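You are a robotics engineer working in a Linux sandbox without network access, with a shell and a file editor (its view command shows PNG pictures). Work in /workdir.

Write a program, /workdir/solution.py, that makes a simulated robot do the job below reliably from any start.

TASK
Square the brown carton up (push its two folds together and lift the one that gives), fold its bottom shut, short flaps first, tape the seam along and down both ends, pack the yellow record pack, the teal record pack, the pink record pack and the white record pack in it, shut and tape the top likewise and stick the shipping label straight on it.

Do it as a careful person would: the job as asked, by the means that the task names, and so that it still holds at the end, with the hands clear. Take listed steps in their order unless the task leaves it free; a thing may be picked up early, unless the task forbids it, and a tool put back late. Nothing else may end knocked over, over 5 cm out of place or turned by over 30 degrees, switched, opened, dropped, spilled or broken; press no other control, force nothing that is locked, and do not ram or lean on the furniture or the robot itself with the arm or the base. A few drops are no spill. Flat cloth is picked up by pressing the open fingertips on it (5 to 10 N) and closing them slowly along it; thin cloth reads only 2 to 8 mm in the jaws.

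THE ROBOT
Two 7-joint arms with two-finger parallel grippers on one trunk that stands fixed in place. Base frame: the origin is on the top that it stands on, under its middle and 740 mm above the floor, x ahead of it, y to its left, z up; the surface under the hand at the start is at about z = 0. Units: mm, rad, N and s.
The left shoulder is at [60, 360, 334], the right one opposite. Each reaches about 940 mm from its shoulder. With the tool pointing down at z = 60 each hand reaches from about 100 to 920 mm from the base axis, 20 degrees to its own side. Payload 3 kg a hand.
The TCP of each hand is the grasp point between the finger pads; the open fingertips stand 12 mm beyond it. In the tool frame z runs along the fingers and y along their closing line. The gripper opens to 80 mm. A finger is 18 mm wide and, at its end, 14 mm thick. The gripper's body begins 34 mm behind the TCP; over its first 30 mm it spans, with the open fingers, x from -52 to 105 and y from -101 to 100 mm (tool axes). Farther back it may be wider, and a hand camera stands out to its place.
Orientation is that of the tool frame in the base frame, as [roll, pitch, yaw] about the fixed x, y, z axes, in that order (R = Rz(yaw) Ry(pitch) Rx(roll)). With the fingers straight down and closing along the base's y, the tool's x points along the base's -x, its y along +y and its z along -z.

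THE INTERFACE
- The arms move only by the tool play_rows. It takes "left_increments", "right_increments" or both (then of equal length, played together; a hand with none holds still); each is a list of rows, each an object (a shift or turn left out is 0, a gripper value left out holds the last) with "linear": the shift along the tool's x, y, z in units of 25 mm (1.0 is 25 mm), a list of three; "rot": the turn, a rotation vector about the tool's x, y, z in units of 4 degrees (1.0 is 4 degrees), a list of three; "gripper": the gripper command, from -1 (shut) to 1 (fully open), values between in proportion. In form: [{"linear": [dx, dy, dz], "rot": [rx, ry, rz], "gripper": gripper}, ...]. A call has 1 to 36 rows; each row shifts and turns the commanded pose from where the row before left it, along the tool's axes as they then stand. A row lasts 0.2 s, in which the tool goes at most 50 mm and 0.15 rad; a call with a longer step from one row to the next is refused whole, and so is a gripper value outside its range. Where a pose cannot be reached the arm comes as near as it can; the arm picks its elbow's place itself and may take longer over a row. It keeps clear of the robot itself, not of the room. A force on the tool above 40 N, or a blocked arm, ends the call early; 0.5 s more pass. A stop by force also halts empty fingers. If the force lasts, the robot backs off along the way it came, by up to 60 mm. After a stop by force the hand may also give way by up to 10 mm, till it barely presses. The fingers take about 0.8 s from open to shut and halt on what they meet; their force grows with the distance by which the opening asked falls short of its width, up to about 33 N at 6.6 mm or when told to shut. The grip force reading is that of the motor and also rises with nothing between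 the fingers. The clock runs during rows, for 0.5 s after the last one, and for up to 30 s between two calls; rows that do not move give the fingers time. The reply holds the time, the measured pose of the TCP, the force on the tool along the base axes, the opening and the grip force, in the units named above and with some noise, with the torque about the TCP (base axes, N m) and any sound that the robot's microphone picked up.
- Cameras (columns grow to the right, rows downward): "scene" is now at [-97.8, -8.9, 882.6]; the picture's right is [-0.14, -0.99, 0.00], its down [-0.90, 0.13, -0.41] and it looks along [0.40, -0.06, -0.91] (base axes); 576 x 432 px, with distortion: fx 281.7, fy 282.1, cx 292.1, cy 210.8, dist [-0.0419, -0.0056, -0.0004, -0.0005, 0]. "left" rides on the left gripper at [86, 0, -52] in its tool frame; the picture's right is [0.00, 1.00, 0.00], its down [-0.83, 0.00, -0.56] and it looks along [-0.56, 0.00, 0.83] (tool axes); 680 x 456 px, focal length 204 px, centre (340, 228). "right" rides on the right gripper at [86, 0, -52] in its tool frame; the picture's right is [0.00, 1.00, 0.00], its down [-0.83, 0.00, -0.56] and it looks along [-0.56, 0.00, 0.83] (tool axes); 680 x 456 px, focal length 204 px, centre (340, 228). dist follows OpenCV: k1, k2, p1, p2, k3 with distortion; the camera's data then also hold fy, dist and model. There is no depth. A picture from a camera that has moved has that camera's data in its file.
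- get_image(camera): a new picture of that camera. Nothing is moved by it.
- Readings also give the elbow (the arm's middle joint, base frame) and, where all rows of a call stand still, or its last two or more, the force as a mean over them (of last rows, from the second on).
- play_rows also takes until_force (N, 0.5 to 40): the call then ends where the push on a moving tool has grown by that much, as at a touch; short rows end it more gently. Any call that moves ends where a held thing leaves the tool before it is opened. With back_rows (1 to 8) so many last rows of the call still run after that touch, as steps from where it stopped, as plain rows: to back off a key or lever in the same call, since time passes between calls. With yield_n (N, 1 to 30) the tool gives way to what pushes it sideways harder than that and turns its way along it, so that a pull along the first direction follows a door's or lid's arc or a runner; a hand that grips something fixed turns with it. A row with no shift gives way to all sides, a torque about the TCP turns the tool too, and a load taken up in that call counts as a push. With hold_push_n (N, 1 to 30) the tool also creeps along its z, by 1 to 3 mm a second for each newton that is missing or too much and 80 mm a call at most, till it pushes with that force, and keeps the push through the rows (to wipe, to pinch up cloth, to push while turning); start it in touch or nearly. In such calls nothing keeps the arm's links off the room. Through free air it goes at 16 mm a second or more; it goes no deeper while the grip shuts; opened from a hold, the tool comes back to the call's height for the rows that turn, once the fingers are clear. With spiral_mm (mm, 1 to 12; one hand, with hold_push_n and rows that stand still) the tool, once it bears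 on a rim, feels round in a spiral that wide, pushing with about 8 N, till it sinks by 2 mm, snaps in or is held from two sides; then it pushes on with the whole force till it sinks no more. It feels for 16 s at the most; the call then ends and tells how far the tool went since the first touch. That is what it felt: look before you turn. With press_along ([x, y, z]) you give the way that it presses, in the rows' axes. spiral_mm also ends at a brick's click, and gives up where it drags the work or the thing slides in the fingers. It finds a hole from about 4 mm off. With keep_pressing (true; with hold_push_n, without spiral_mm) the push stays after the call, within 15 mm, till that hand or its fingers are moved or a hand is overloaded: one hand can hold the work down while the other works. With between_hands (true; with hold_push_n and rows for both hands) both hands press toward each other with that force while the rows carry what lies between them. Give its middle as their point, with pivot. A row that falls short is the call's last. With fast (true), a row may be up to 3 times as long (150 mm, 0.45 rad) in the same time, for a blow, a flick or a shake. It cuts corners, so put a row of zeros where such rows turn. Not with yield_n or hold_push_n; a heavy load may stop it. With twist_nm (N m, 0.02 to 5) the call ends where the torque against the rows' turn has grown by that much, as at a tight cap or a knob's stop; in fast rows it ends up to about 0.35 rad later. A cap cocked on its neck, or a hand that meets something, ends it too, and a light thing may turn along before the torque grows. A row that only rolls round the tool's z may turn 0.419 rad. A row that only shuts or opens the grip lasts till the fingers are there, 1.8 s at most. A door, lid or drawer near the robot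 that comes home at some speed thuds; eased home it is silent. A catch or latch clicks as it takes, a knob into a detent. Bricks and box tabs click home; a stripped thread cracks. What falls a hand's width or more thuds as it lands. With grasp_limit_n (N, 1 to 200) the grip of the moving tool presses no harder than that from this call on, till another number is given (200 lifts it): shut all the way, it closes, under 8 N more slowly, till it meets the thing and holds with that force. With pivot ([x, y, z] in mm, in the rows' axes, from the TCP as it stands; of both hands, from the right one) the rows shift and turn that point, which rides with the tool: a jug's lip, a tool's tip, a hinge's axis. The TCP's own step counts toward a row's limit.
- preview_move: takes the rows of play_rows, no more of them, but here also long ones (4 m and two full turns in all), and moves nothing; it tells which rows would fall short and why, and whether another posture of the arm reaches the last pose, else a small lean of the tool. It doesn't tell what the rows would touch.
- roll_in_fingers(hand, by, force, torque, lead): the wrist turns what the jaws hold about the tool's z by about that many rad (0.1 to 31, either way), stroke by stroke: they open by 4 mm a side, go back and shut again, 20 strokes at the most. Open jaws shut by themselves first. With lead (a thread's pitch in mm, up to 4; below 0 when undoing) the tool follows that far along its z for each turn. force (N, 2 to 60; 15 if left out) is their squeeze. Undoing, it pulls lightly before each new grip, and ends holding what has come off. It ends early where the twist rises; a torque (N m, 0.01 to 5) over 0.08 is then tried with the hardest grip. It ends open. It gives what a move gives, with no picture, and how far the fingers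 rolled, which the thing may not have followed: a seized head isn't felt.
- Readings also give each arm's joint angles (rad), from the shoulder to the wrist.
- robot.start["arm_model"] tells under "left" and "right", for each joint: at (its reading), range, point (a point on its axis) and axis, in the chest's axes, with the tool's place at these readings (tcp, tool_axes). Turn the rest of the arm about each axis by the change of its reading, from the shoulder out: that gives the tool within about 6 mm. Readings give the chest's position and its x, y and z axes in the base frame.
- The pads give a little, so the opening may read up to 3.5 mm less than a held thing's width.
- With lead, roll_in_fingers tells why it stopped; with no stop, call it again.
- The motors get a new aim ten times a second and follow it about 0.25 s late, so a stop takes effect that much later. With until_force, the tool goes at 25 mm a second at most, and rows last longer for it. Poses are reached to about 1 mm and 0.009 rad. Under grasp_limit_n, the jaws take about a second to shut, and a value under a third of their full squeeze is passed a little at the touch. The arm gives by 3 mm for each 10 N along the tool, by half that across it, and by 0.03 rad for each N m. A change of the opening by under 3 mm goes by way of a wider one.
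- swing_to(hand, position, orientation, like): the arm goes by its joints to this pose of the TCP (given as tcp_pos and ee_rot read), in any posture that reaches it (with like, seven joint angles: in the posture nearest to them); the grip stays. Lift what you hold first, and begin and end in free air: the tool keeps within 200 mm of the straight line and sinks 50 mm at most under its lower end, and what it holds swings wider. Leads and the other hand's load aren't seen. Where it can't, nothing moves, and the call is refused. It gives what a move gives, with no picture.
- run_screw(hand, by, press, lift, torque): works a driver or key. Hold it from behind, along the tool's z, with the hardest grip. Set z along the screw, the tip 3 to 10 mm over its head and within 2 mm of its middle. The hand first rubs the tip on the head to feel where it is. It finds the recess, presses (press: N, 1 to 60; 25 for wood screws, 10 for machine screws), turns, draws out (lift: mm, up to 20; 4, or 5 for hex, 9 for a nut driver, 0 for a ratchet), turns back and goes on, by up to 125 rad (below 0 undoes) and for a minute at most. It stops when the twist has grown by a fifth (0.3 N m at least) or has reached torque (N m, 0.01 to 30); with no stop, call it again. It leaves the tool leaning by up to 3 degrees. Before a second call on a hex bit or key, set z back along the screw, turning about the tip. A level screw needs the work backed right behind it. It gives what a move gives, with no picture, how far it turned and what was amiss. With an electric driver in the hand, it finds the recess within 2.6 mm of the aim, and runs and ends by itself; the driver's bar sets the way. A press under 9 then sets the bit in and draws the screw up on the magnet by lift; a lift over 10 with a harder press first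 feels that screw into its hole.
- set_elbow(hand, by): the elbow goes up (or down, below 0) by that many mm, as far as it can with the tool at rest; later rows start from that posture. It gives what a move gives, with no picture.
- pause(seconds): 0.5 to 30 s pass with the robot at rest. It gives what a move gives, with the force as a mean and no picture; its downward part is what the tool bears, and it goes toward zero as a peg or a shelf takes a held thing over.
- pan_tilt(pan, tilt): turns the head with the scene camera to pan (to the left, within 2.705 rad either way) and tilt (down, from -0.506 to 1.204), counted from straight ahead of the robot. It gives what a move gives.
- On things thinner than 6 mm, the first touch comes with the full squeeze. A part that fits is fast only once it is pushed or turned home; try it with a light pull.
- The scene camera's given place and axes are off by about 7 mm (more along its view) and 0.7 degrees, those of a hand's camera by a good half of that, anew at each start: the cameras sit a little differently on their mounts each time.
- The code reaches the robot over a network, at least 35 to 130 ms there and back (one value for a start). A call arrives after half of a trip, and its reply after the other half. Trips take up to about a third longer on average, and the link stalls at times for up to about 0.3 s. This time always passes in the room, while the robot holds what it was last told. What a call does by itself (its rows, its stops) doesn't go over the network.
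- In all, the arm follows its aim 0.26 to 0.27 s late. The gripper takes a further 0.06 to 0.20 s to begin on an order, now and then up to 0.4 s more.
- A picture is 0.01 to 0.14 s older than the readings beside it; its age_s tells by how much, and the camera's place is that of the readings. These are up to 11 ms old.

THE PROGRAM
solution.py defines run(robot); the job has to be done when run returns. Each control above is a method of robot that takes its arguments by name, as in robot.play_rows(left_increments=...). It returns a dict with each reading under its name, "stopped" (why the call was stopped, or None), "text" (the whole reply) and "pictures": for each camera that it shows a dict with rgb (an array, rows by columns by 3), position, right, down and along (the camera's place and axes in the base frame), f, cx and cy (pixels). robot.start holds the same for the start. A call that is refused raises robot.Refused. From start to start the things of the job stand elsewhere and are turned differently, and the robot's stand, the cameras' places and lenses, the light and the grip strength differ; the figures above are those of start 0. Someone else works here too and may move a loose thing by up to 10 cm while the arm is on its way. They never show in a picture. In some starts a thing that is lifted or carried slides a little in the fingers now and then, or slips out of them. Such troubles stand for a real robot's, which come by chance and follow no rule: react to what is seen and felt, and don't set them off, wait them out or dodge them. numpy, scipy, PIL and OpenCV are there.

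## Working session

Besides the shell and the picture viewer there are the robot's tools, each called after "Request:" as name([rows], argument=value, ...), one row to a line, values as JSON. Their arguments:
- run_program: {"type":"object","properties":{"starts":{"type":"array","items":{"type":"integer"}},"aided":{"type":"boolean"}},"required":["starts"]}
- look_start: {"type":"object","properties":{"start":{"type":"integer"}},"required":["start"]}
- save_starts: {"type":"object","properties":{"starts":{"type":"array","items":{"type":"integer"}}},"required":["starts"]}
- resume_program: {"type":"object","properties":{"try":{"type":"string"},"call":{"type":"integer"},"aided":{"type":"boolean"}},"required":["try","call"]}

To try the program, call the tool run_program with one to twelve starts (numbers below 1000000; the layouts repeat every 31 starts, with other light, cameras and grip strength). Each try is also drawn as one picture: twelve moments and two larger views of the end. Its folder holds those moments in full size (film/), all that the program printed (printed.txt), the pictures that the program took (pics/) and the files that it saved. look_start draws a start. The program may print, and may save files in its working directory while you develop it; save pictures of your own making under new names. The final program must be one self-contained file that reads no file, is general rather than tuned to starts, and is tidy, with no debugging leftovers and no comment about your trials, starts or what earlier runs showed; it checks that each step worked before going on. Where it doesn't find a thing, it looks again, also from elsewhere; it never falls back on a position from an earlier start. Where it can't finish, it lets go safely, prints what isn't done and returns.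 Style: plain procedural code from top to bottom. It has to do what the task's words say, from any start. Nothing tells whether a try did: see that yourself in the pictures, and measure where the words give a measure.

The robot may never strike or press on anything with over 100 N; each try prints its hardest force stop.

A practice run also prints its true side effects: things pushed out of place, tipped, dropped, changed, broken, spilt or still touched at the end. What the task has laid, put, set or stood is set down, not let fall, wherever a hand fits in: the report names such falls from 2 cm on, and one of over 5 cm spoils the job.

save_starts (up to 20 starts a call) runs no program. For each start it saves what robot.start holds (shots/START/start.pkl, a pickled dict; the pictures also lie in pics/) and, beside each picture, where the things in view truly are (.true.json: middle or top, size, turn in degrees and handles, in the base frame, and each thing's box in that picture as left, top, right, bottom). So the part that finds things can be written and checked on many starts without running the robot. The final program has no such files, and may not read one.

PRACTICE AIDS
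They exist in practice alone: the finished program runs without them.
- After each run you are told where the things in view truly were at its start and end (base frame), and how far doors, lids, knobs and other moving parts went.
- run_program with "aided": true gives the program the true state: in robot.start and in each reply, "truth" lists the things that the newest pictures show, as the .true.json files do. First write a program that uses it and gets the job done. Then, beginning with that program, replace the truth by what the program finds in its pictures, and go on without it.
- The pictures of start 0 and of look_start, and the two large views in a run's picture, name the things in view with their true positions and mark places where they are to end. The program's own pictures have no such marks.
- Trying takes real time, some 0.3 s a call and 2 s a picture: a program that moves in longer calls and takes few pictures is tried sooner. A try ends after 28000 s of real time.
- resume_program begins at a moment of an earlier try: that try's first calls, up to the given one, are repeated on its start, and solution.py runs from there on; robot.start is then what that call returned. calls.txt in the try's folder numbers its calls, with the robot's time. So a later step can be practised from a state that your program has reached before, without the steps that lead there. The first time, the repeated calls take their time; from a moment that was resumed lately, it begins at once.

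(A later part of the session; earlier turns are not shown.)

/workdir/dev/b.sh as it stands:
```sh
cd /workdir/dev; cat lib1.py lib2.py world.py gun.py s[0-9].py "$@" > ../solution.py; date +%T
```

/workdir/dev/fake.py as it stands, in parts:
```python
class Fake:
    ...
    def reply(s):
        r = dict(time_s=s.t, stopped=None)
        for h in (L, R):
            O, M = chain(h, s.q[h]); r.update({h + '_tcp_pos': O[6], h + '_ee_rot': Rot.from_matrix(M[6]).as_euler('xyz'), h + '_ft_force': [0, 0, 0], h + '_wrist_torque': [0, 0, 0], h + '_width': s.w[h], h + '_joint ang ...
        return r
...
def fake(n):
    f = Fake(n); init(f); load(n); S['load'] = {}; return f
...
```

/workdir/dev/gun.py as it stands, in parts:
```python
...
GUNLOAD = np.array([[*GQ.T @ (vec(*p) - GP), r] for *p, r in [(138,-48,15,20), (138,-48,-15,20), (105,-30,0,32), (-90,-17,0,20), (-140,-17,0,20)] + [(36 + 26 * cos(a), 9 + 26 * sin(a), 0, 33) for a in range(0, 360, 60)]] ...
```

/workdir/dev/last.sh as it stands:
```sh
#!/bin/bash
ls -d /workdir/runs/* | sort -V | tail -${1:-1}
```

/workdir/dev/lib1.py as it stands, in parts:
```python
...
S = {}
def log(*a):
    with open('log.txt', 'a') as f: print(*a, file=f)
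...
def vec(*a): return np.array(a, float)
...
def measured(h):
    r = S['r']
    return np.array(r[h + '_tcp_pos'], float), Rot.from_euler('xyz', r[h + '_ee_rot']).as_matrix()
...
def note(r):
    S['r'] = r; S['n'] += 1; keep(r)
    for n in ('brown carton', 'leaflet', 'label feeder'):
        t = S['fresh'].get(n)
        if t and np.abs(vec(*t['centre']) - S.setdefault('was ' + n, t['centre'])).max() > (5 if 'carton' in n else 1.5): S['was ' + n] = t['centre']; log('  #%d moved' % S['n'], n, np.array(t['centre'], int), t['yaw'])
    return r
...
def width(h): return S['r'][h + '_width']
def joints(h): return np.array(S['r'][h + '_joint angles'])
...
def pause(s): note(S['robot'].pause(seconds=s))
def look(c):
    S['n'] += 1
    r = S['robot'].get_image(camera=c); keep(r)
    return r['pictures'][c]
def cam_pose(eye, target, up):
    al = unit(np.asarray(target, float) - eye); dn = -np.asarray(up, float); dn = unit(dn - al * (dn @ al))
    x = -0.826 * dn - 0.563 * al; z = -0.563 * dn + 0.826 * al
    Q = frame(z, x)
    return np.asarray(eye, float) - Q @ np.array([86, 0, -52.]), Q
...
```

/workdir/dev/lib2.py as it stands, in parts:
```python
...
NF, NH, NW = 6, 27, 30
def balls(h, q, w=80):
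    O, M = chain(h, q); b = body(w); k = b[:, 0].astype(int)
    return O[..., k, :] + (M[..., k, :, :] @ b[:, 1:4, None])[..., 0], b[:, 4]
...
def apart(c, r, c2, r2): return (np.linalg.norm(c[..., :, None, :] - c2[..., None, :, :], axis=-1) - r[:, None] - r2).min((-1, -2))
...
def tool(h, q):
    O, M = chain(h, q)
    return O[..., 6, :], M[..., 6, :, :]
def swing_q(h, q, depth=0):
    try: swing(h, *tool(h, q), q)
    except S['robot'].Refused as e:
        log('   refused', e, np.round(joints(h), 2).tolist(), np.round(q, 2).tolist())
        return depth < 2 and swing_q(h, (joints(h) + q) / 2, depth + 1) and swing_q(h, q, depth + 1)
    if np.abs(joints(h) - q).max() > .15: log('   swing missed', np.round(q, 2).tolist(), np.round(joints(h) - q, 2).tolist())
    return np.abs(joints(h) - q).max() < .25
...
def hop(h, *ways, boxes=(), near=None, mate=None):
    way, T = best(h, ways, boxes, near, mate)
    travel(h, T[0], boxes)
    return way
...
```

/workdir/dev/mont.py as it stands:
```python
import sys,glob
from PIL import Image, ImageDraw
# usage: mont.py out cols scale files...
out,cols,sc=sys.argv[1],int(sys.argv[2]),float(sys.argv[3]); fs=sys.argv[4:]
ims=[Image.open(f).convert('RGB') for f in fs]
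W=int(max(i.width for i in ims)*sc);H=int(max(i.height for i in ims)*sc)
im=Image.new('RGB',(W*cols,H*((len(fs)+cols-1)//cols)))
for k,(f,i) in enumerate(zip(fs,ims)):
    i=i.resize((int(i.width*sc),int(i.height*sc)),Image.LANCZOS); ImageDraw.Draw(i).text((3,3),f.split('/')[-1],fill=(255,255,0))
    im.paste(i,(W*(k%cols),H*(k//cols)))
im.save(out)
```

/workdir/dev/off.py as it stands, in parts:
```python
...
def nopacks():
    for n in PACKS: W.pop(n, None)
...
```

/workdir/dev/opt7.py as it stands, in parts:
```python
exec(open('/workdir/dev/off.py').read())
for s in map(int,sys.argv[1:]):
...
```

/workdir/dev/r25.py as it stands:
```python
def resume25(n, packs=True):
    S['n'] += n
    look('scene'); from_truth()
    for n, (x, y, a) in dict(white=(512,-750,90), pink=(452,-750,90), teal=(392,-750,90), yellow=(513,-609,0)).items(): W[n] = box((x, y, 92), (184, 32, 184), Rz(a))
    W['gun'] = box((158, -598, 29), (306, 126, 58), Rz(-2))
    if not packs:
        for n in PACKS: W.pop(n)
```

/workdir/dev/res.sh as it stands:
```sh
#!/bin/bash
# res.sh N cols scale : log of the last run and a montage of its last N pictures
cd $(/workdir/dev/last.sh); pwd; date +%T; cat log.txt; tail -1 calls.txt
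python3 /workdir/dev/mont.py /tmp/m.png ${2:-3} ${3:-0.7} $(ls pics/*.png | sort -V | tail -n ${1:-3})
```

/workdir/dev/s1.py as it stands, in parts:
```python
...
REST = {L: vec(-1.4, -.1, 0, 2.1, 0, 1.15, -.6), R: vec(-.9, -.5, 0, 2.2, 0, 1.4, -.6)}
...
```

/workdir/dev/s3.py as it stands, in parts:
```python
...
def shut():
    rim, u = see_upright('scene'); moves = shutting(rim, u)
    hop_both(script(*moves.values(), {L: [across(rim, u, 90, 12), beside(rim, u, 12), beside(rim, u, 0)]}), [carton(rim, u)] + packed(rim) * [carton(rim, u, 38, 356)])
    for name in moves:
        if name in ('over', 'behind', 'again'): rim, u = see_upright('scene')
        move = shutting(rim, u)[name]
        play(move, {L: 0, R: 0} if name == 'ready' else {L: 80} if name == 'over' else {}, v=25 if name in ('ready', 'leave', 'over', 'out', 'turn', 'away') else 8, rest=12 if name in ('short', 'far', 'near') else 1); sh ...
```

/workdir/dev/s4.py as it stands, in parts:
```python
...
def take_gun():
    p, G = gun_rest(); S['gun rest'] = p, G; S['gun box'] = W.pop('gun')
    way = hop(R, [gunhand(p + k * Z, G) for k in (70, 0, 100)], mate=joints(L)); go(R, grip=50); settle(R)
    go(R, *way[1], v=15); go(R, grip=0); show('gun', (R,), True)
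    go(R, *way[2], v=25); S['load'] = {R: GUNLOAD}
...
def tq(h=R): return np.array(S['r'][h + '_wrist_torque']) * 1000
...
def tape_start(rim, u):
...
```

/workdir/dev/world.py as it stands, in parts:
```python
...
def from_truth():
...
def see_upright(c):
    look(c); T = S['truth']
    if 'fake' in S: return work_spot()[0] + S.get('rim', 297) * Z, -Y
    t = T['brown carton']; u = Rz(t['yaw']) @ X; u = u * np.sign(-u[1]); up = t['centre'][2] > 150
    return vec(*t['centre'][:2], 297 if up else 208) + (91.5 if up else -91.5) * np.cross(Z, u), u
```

```bash
cd /workdir/dev; ./res.sh 2 2 1
```

```text
/workdir/runs/054_start25
16:00:27
   choose right cost 0.05 hand 55 wall lim 0.91 env 115 own 282 in -48 -0.3 0.0 -0.2 2.1 -0.4 1.7 -0.5 -> -0.3 0.0 -0.2 2.1 -0.4 1.7 -0.5
   choose right cost 0.36 hand 50 table lim 0.07 env 132 own 81 in -81 0.1 -0.8 -1.8 2.6 2.7 -0.4 -1.3 -> -0.0 -0.7 -1.7 2.6 2.8 -0.5 -1.4
#9 gun t=15 bw=178 rw=2 gun [ 157 -598   29] y-2 t0
    r [116 -614 37] e[0.6 -0.4 0.7] F[-0. -0.3 0.5] w22 q 0.30 -0.85 -2.06 2.61 2.46 -0.29 -1.17
#12 up t=18 gun [ 156 -597  128] y-2 t1
    r [115 -612 136] e[-0.3 1.3 -0.2] F[-0.1 0.1 -4.1] w22
[-70. 270.   0.] 39.1
2 [ 0.1  0.2 -4.1] [-80. 280.  30.] [-0.   1.9 -0.1]
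4 [ 0.   0.3 -2.6] [-140.   10.   60.] [-0.1  3.4  0. ]
5 [ 0.6 -0.5 -0.3] [-260. -440. -110.] [-0.3  3.6 -0.3]
6 [-0.4 -0.5 -0.7] [-270. -440. -130.] [-0.3  4.8  0. ]
7 [0.2 0.1 0.1] [-230. -490.   40.] [-0.1  5.7  0.1]
8 [ 1.2 -0.1  0.1] [-250. -540.   40.] [-0.3  6.5  0.1]
10 [0.5 0.8 0. ] [-220. -520.   20.] [-0.1  8.6  0.2]
12 [-0.8  0.1  0.4] [-230. -490.  -20.] [ 0.2 10.7  0. ]
15 [-0.6 -0.5 -0.8] [-180. -210.  -10.] [ 0.2 13.8 -0. ]
#24 up t=32 gun [ 158 -600  125] y-2 t11
    r [116 -616 125] e[0.2 -2.4 -0.6] F[1.1 -0.8 -4. ] w22
24 32.5 s get_image
```

View /tmp/m.png

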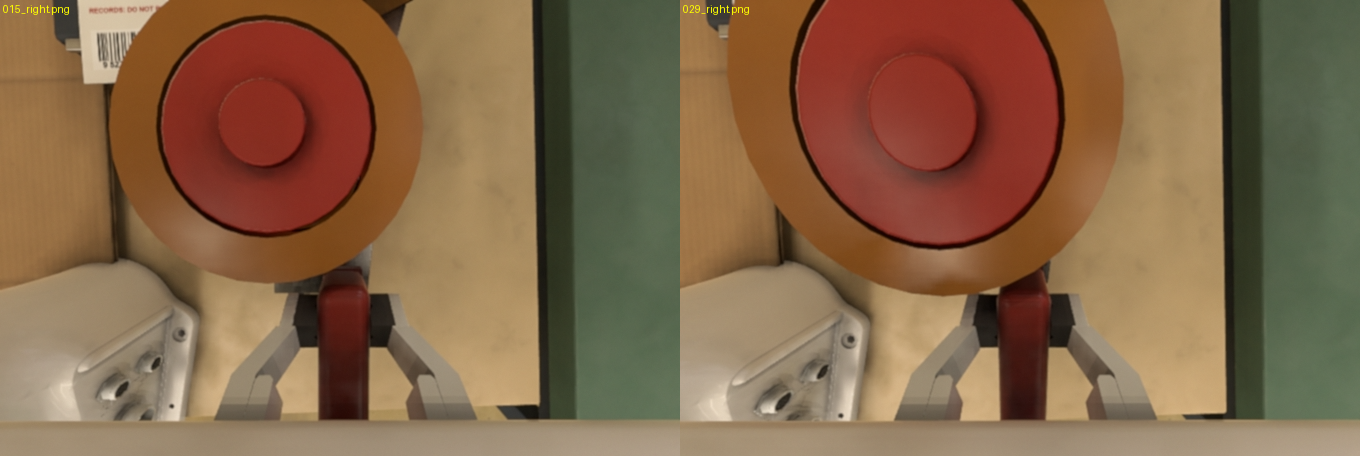

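```bash
cd /workdir/dev; cat > /tmp/a.py <<'EOF'
exec(open('/workdir/dev/off.py').read())
f=fake(25); nopacks(); S['fake']=2; f.q=dict(REST); note(f.reply()); S['aim']={h:measured(h) for h in (L,R)}
def show(*a,**k): pass
S['rim']=208; rim,u=see_upright('scene'); shut(); take_gun(); f.hist=[(dict(f.q),0)]; tape_start(rim,u)
qs=[h[0][R] for h in f.hist[:6]]+[vec(-0.48,-0.59,-1.01,2.62,1.97,0.31,-1.35),vec(-0.83,-0.43,-0.48,2.56,1.37,1.06,-1.67)]
for q in qs:
    p,Q=tool(R,q); G=Q@GQ.T; c=p+GUNLOAD[:,:3]@Q.T; c2,r2=balls(R,q)
    print(q,p,'u',G[:,0].round(2).tolist(),'v',G[:,1].round(2).tolist(),apart(c,GUNLOAD[:,3],c2[NW:],r2[NW:]).round())
EOF
OMP_NUM_THREADS=1 python3 /tmp/a.py
```

```text
   pair cost 0.31 (0.16 0.04) gap 22 [ 0.5 -0.7 -0.4  2.9  0.4  1.3 -0.6] [ 0.3 -0.5  0.1  2.8  0.8  1.2 -0.7]
   choose right cost 0.34 hand 50 table lim 0.07 env 132 own 81 in -81 0.1 -0.8 -1.8 2.6 2.7 -0.4 -1.3 -> -0.0 -0.7 -1.7 2.6 2.8 -0.5 -1.4
   stroke 0.09467438171809558 66.12797490160295 [-1.2  1.   2.   2.  -0.3  1.9 -2.1]
   route 3 5
[-0.  -0.7 -1.7  2.6  2.8 -0.5 -1.4] [ 115.4 -613.5  136. ] u [1.0, -0.03, 0.0] v [0.03, 1.0, -0.0] 147.0
[-0.3 -0.5 -0.9  2.6  2.1  0.2 -1.5] [ 212.8 -826.1  322.7] u [0.78, 0.31, -0.54] v [-0.55, -0.05, -0.83] 181.0
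[-0.6 -0.3 -0.2  2.5  1.4  0.9 -1.7] [ 478.3 -643.7  400.8] u [0.07, 0.28, -0.96] v [0.12, -0.96, -0.27] 174.0
[-0.9 -0.2  0.5  2.4  0.6  1.5 -1.8] [ 429.4 -370.5  277.2] u [-0.55, -0.23, -0.8] v [0.83, -0.17, -0.53] 148.0
[-1.2  0.   1.3  2.3 -0.1  2.2 -1.9] [ 289.6 -354.5  324.6] u [-0.36, -0.86, -0.37] v [0.08, 0.36, -0.93] 68.0
[-1.2  1.   2.   2.  -0.3  1.9 -2.1] [ 384.8 -178.3  439.3] u [0.35, 0.17, -0.92] v [-0.06, 0.98, 0.16] 119.0
[-0.5 -0.6 -1.   2.6  2.   0.3 -1.4] [ 129.8 -837.4  313.6] u [0.9, 0.2, -0.38] v [-0.41, 0.07, -0.91] 188.0
[-0.8 -0.4 -0.5  2.6  1.4  1.1 -1.7] [ 310.  -755.4  409.5] u [0.35, 0.35, -0.87] v [-0.12, -0.9, -0.41] 169.0
```

```bash
cd /workdir/dev; cat > e1.py <<'EOF'
def main(robot):
    from_truth(); S['gun'] = 1
    hop(R, [cam_pose(vec(330, -640, 400), vec(230, -620, 0), -X)]); look(R); from_truth()
    take_gun(); q0 = joints(R); look(R)
    for q in (vec(-0.46,-0.6,-1.04,2.62,2.0,0.27,-1.33), vec(-0.83,-0.43,-0.48,2.56,1.37,1.06,-1.67), vec(-0.46,-0.6,-1.04,2.62,2.0,0.27,-1.33)):
        swing_q(R, q); show('s', (R,)); log(tq(), width(R)); look(R); pause(2); log(tq(), width(R))
        if width(R) < 15: break
EOF
./b.sh r25.py e1.py
```

```text
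16:00:57
```

Request:
run_program(starts=[25], aided=true)

```text
start 25: the program ran to its end; ended at 32 s after 20 calls; force stops 0; side effects: ds gun is still touched; picture: runs/055_start25/film.png
truly, at the start (base frame, mm): yellow record pack middle [139.0, 155.0, 92.0], turned -88.0 degrees; brown carton inside top [117.0, -90.0, 94.0], turned -90.0 degrees; teal record pack middle [219.0, 159.0, 92.0], turned -91.0 degrees; pink record pack middle [299.0, 155.0, 92.0], turned -90.0 degrees; white record pack middle [379.0, 159.0, 92.0], turned -92.0 degrees; shipping label middle [324.0, -470.0, 75.0], turned -90.0 degrees; leaflet middle [540.0, -180.0, 133.0], turned -90.0 degrees; brown carton back top flap middle [363.0, -270.0, 12.0], turned to 0.0 degrees (shut 90.0, open 0.0); brown carton front top flap middle [363.0, -90.0, 2.0], turned to 0.0 degrees (shut 90.0, open 0.0); brown carton left top flap middle [359.0, -75.0, 9.0], turned to 0.0 degrees (shut 90.0, open 0.0); label feeder middle [350.0, -470.0, 38.0], turned -90.0 degrees; brown carton back wall middle [214.0, -270.0, 12.0], turned to 178.0 degrees (shut 90.0, open 0.0)
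truly, at the end (base frame, mm): yellow record pack middle [139.0, 155.0, 92.0], turned -88.0 degrees; brown carton inside top [117.0, -90.0, 94.0], turned -90.0 degrees; teal record pack middle [219.0, 159.0, 92.0], turned -91.0 degrees; pink record pack middle [299.0, 155.0, 92.0], turned -90.0 degrees; white record pack middle [379.0, 159.0, 92.0], turned -92.0 degrees; shipping label middle [324.0, -470.0, 75.0], turned -90.0 degrees; red tape gun middle [152.0, -832.0, 272.0], turned 12.0 degrees
truly, parts that move: brown carton back top flap turns from 90 (shut) to 0 (open) degrees: 0 at the start, 0 to 0 on the way, 0 at the end; brown carton front top flap turns from 90 (shut) to 0 (open) degrees: 0 at the start, 0 to 0 on the way, 0 at the end; brown carton left top flap turns from 90 (shut) to 0 (open) degrees: 0 at the start, 0 to 0 on the way, 0 at the end; brown carton back wall turns from 90 (shut) to 0 (open) degrees: 178 at the start, 178 to 178 on the way, 178 at the end; brown carton right wall turns from 90 (shut) to 0 (open) degrees: 2 at the start, 2 to 2 on the way, 2 at the end; brown carton back bottom flap turns from 90 (shut) to 0 (open) degrees: 0 at the start, 0 to 0 on the way, 0 at the end
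```

```bash
cd /workdir/dev; ./res.sh 4 2 0.8
```

```text
/workdir/runs/055_start25
16:02:02
   choose right cost 0.05 hand 55 wall lim 0.91 env 115 own 282 in -48 -0.3 0.0 -0.2 2.1 -0.4 1.7 -0.5 -> -0.3 0.0 -0.2 2.1 -0.4 1.7 -0.5
   choose right cost 0.36 hand 50 table lim 0.07 env 132 own 81 in -81 0.1 -0.8 -1.8 2.6 2.7 -0.4 -1.3 -> -0.0 -0.7 -1.7 2.6 2.8 -0.5 -1.4
#9 gun t=15 bw=178 rw=2 gun [ 158 -598   29] y-2 t0
    r [117 -614 36] e[1.2 -0.3 0.4] F[0.2 -0.7 0.6] w22 q 0.30 -0.84 -2.06 2.61 2.47 -0.28 -1.17
#12 s t=19 gun [ 153 -832  272] y12 t78
    r [122 -835 303] e[-0.2 0.1 -0.5] F[1. -1.1 -3.4] w22
[  0. 240.   0.] 21.9
[-30. 200.   0.] 21.9
#15 s t=24 gun [ 329 -758  369] y46 t105
    r [310 -755 409] e[0.4 0.7 -0.6] F[0.4 0.1 -3.6] w22
[-10. 120.  20.] 21.9
[-20. 100.  10.] 21.9
#18 s t=29 gun [ 152 -832  272] y12 t78
    r [121 -835 304] e[-0.3 -0.2 0.1] F[0.2 -0.2 -4.6] w22
[-40. 230. -10.] 21.9
[-20. 200. -30.] 21.9
20 31.6 s pause
```

View /tmp/m.png

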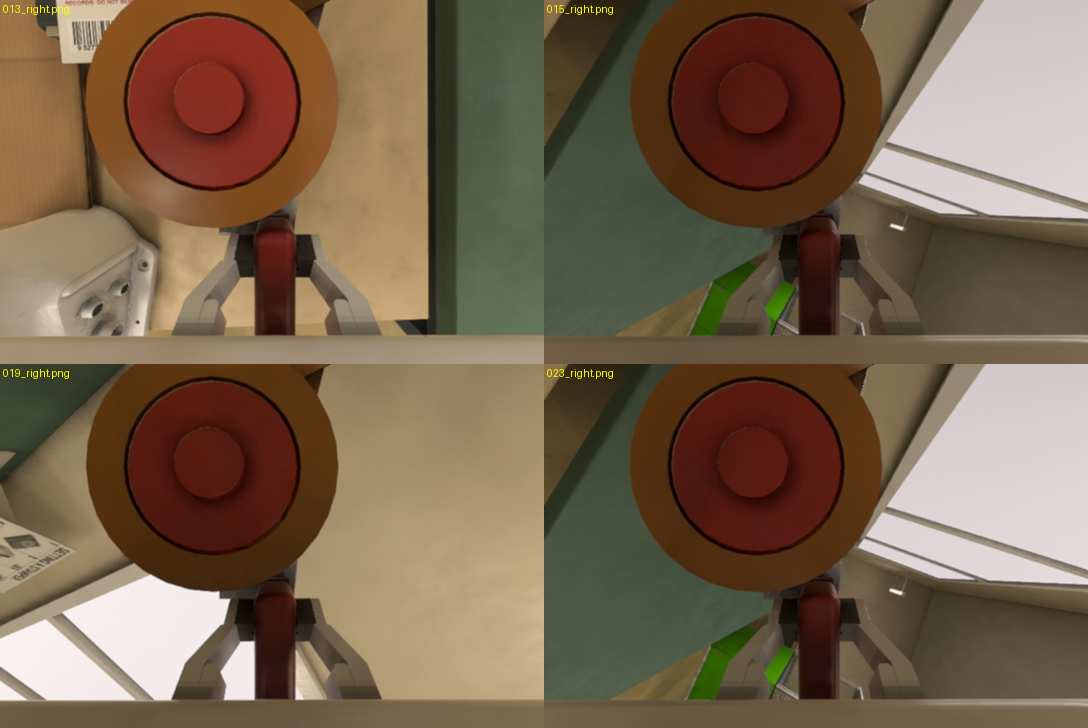

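```bash
cd /workdir/dev
cat > e1.py <<'EOF'
def main(robot):
    from_truth(); c = vec(*S['truth']['shipping label']['centre']); log(S['truth']['shipping label'], S['truth']['label feeder'])
    hop(R, [cam_pose(c + vec(0, 0, 190), c, -X)]); look(R)
    hop(R, [cam_pose(c + vec(-10, -170, 35), c, -Z)]); look(R)
    hop(L, [cam_pose(c + vec(-90, 150, 40), c, -Z)], mate=joints(R)); look(L)
    hop(L, [cam_pose(vec(340, -300, 170), vec(480, -300, 55), Z)], mate=joints(R)); look(L)
EOF
./b.sh r25.py e1.py
```

```text
16:02:27
```

Request:
run_program(starts=[25], aided=true)

```text
start 25: the program ran to its end; ended at 15 s after 26 calls; force stops 0; side effects: none; picture: runs/056_start25/film.png
truly, at the start (base frame, mm): yellow record pack middle [139.0, 155.0, 92.0], turned -88.0 degrees; brown carton inside top [117.0, -90.0, 94.0], turned -90.0 degrees; teal record pack middle [219.0, 159.0, 92.0], turned -91.0 degrees; pink record pack middle [299.0, 155.0, 92.0], turned -90.0 degrees; white record pack middle [379.0, 159.0, 92.0], turned -92.0 degrees; shipping label middle [324.0, -470.0, 75.0], turned -90.0 degrees; leaflet middle [540.0, -180.0, 133.0], turned -90.0 degrees; brown carton back top flap middle [363.0, -270.0, 12.0], turned to 0.0 degrees (shut 90.0, open 0.0); brown carton front top flap middle [363.0, -90.0, 2.0], turned to 0.0 degrees (shut 90.0, open 0.0); brown carton left top flap middle [359.0, -75.0, 9.0], turned to 0.0 degrees (shut 90.0, open 0.0); label feeder middle [350.0, -470.0, 38.0], turned -90.0 degrees; brown carton back wall middle [214.0, -270.0, 12.0], turned to 178.0 degrees (shut 90.0, open 0.0)
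truly, at the end (base frame, mm): yellow record pack middle [139.0, 155.0, 92.0], turned -88.0 degrees; brown carton inside top [117.0, -90.0, 94.0], turned -90.0 degrees; teal record pack middle [219.0, 159.0, 92.0], turned -91.0 degrees; pink record pack middle [299.0, 155.0, 92.0], turned -90.0 degrees; white record pack middle [379.0, 159.0, 92.0], turned -92.0 degrees; shipping label middle [324.0, -470.0, 75.0], turned -90.0 degrees; label feeder middle [350.0, -470.0, 38.0], turned -90.0 degrees; brown carton back top flap middle [363.0, -270.0, 12.0], turned to 0.0 degrees (shut 90.0, open 0.0); brown carton right wall middle [214.0, -285.0, 5.0], turned to 2.0 degrees (shut 90.0, open 0.0); brown carton back wall middle [214.0, -270.0, 12.0], turned to 178.0 degrees (shut 90.0, open 0.0); red tape gun middle [158.0, -598.0, 29.0], turned -2.0 degrees; leaflet middle [540.0, -180.0, 133.0], turned -90.0 degrees; brown carton back bottom flap middle [65.0, -270.0, 12.0], turned to 0.0 degrees (shut 90.0, open 0.0); brown carton front top flap middle [363.0, -90.0, 2.0], turned to 0.0 degrees (shut 90.0, open 0.0); brown carton left top flap middle [359.0, -75.0, 9.0], turned to 0.0 degrees (shut 90.0, open 0.0); brown carton left wall middle [214.0, -75.0, 9.0], turned to 2.0 degrees (shut 90.0, open 0.0)
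truly, parts that move: brown carton back top flap turns from 90 (shut) to 0 (open) degrees: 0 at the start, 0 to 0 on the way, 0 at the end; brown carton front top flap turns from 90 (shut) to 0 (open) degrees: 0 at the start, 0 to 0 on the way, 0 at the end; brown carton left top flap turns from 90 (shut) to 0 (open) degrees: 0 at the start, 0 to 0 on the way, 0 at the end; brown carton back wall turns from 90 (shut) to 0 (open) degrees: 178 at the start, 178 to 178 on the way, 178 at the end; brown carton back bottom flap turns from 90 (shut) to 0 (open) degrees: 0 at the start, 0 to 0 on the way, 0 at the end; brown carton right top flap turns from 90 (shut) to 0 (open) degrees: -0 at the start, -0 to -0 on the way, -0 at the end; brown carton right wall turns from 90 (shut) to 0 (open) degrees: 2 at the start, 2 to 2 on the way, 2 at the end; brown carton left wall turns from 90 (shut) to 0 (open) degrees: 2 at the start, 2 to 2 on the way, 2 at the end
```

```bash
cd /workdir/dev; ./res.sh 4 2 1.2
```

```text
/workdir/runs/056_start25
16:03:05
{'name': 'shipping label', 'centre': [324.0, -470.0, 75.0], 'size': [76.0, 114.0, 0.0], 'yaw': -90.0, 'tilt': 0, 'foot_top_z': [75.0, 76.0]} {'name': 'label feeder', 'centre': [350.0, -470.0, 38.0], 'size': [120.0, 118.0, 75.0], 'yaw': -90.0, 'tilt': 0, 'foot_top_z': [0.0, 75.0]}
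   choose right cost 0.04 hand 85 wall lim 0.49 env 169 own 210 in -16 -0.4 -0.0 0.2 2.5 -0.2 1.2 -0.2 -> -0.4 -0.0 0.2 2.5 -0.2 1.2 -0.2
   choose right cost 0.12 hand 87 feeder lim 0.42 env 230 own 195 in -76 -0.8 0.1 -0.1 2.6 0.6 1.1 -2.8 -> -0.8 0.1 -0.1 2.6 0.6 1.1 -2.8
   choose left cost 0.30 hand 89 feeder lim 0.32 env 69 own 382 in 204 0.4 1.4 1.3 1.5 -2.1 0.9 1.2 -> 0.4 1.4 1.3 1.5 -2.1 0.9 1.2
   refused it found no way there; nothing moved [0.2, -0.23, 0.14, 2.18, 0.04, 1.19, 0.33] [0.43, 1.4, 1.27, 1.52, -2.11, 0.88, 1.23]
   refused it found no way there; nothing moved [0.35, 0.58, 0.67, 1.85, -1.02, 1.03, 0.77] [0.43, 1.4, 1.27, 1.52, -2.11, 0.88, 1.23]
   refused it found no way there; nothing moved [0.42, 0.96, 0.92, 1.68, -1.52, 0.92, 0.99] [0.43, 1.4, 1.27, 1.52, -2.11, 0.88, 1.23]
   refused it found no way there; nothing moved [0.42, 0.96, 0.92, 1.68, -1.52, 0.92, 0.99] [0.43, 1.4, 1.27, 1.52, -2.11, 0.88, 1.23]
   refused it found no way there; nothing moved [0.46, 1.14, 1.04, 1.59, -1.77, 0.87, 1.12] [0.43, 1.4, 1.27, 1.52, -2.11, 0.88, 1.23]
   refused it found no way there; nothing moved [0.46, 1.14, 1.04, 1.59, -1.77, 0.87, 1.12] [0.44, 1.27, 1.15, 1.55, -1.94, 0.88, 1.17]
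   refused it found no way there; nothing moved [0.46, 1.14, 1.04, 1.59, -1.77, 0.87, 1.12] [0.43, 1.4, 1.27, 1.52, -2.11, 0.88, 1.23]
   refused it found no way there; nothing moved [0.46, 1.14, 1.04, 1.59, -1.77, 0.87, 1.12] [0.44, 1.27, 1.15, 1.55, -1.94, 0.88, 1.17]
   refused it found no way there; nothing moved [0.46, 1.14, 1.04, 1.59, -1.77, 0.87, 1.12] [0.45, 1.2, 1.1, 1.57, -1.86, 0.87, 1.15]
   refused it found no way there; nothing moved [0.46, 1.14, 1.04, 1.59, -1.77, 0.87, 1.12] [0.43, 1.4, 1.27, 1.52, -2.11, 0.88, 1.23]
   refused it found no way there; nothing moved [0.46, 1.14, 1.04, 1.59, -1.77, 0.87, 1.12] [0.44, 1.27, 1.15, 1.55, -1.94, 0.88, 1.17]
   refused it found no way there; nothing moved [0.46, 1.14, 1.04, 1.59, -1.77, 0.87, 1.12] [0.45, 1.2, 1.1, 1.57, -1.86, 0.87, 1.15]
   refused it found no way there; nothing moved [0.46, 1.14, 1.04, 1.59, -1.77, 0.87, 1.12] [0.43, 1.4, 1.27, 1.52, -2.11, 0.88, 1.23]
   refused it found no way there; nothing moved [0.46, 1.14, 1.04, 1.59, -1.77, 0.87, 1.12] [0.44, 1.27, 1.15, 1.55, -1.94, 0.88, 1.17]
   refused it found no way there; nothing moved [0.46, 1.14, 1.04, 1.59, -1.77, 0.87, 1.12] [0.45, 1.2, 1.1, 1.57, -1.86, 0.87, 1.15]
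   refused it found no way there; nothing moved [0.46, 1.14, 1.04, 1.59, -1.77, 0.87, 1.12] [0.43, 1.4, 1.27, 1.52, -2.11, 0.88, 1.23]
   refused it found no way there; nothing moved [0.46, 1.14, 1.04, 1.59, -1.77, 0.87, 1.12] [0.44, 1.27, 1.15, 1.55, -1.94, 0.88, 1.17]
   refused it found no way there; nothing moved [0.46, 1.14, 1.04, 1.59, -1.77, 0.87, 1.12] [0.45, 1.2, 1.1, 1.57, -1.86, 0.87, 1.15]
ABORT cannot travel
8 13.3 s swing_to
```

View /tmp/m.png

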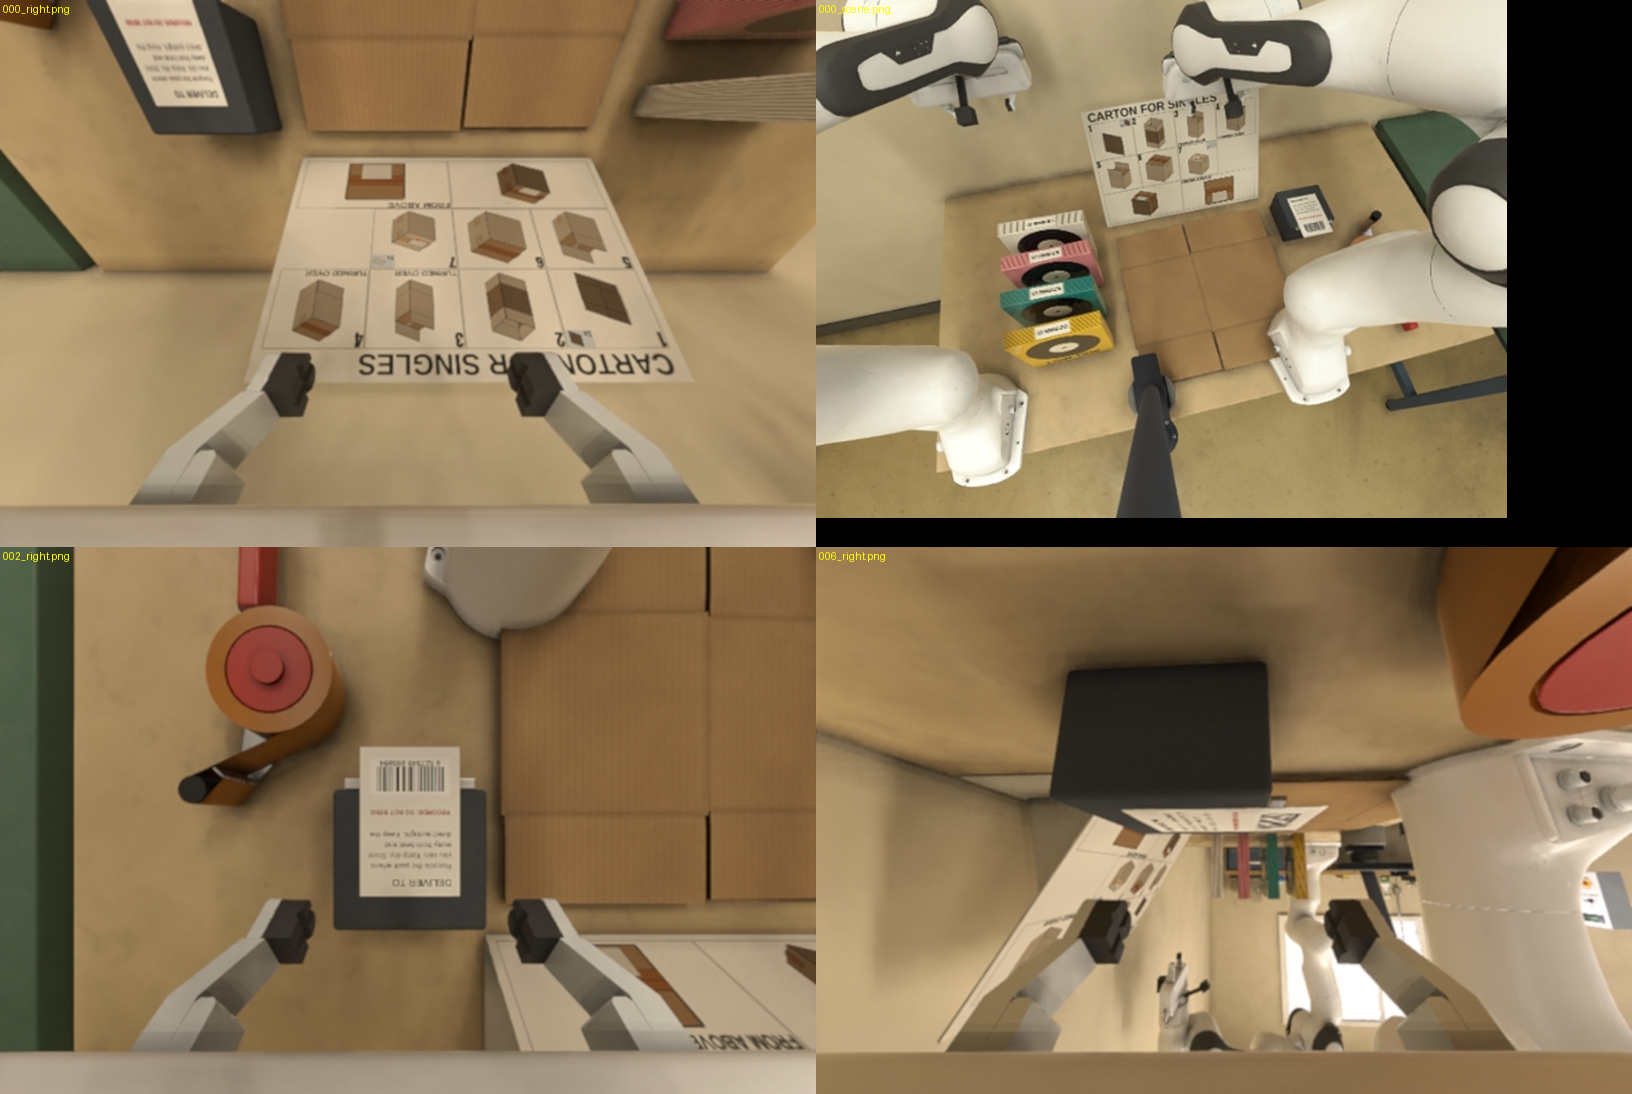

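```bash
cd /workdir/dev; wc -l *.py; cat b.sh res.sh
```

```text
    6 e1.py
   54 fake.py
    7 gun.py
   18 kin.py
  139 lib1.py
  196 lib2.py
   77 model.py
   11 mont.py
   24 off.py
   14 opt1.py
   16 opt2.py
   32 opt3.py
   19 opt4.py
   23 opt5.py
    5 opt6.py
    8 opt7.py
    7 r25.py
   68 s1.py
   53 s2.py
   58 s3.py
   43 s4.py
   26 s5.py
   33 s6.py
    9 t1.py
   11 t2.py
   11 t3.py
    8 t4.py
   27 vis.py
   27 world.py
 1030 total
cd /workdir/dev; cat lib1.py lib2.py world.py gun.py s[0-9].py "$@" > ../solution.py; date +%T
#!/bin/bash
# res.sh N cols scale : log of the last run and a montage of its last N pictures
cd $(/workdir/dev/last.sh); pwd; date +%T; cat log.txt; tail -1 calls.txt
python3 /workdir/dev/mont.py /tmp/m.png ${2:-3} ${3:-0.7} $(ls pics/*.png | sort -V | tail -n ${1:-3})
```

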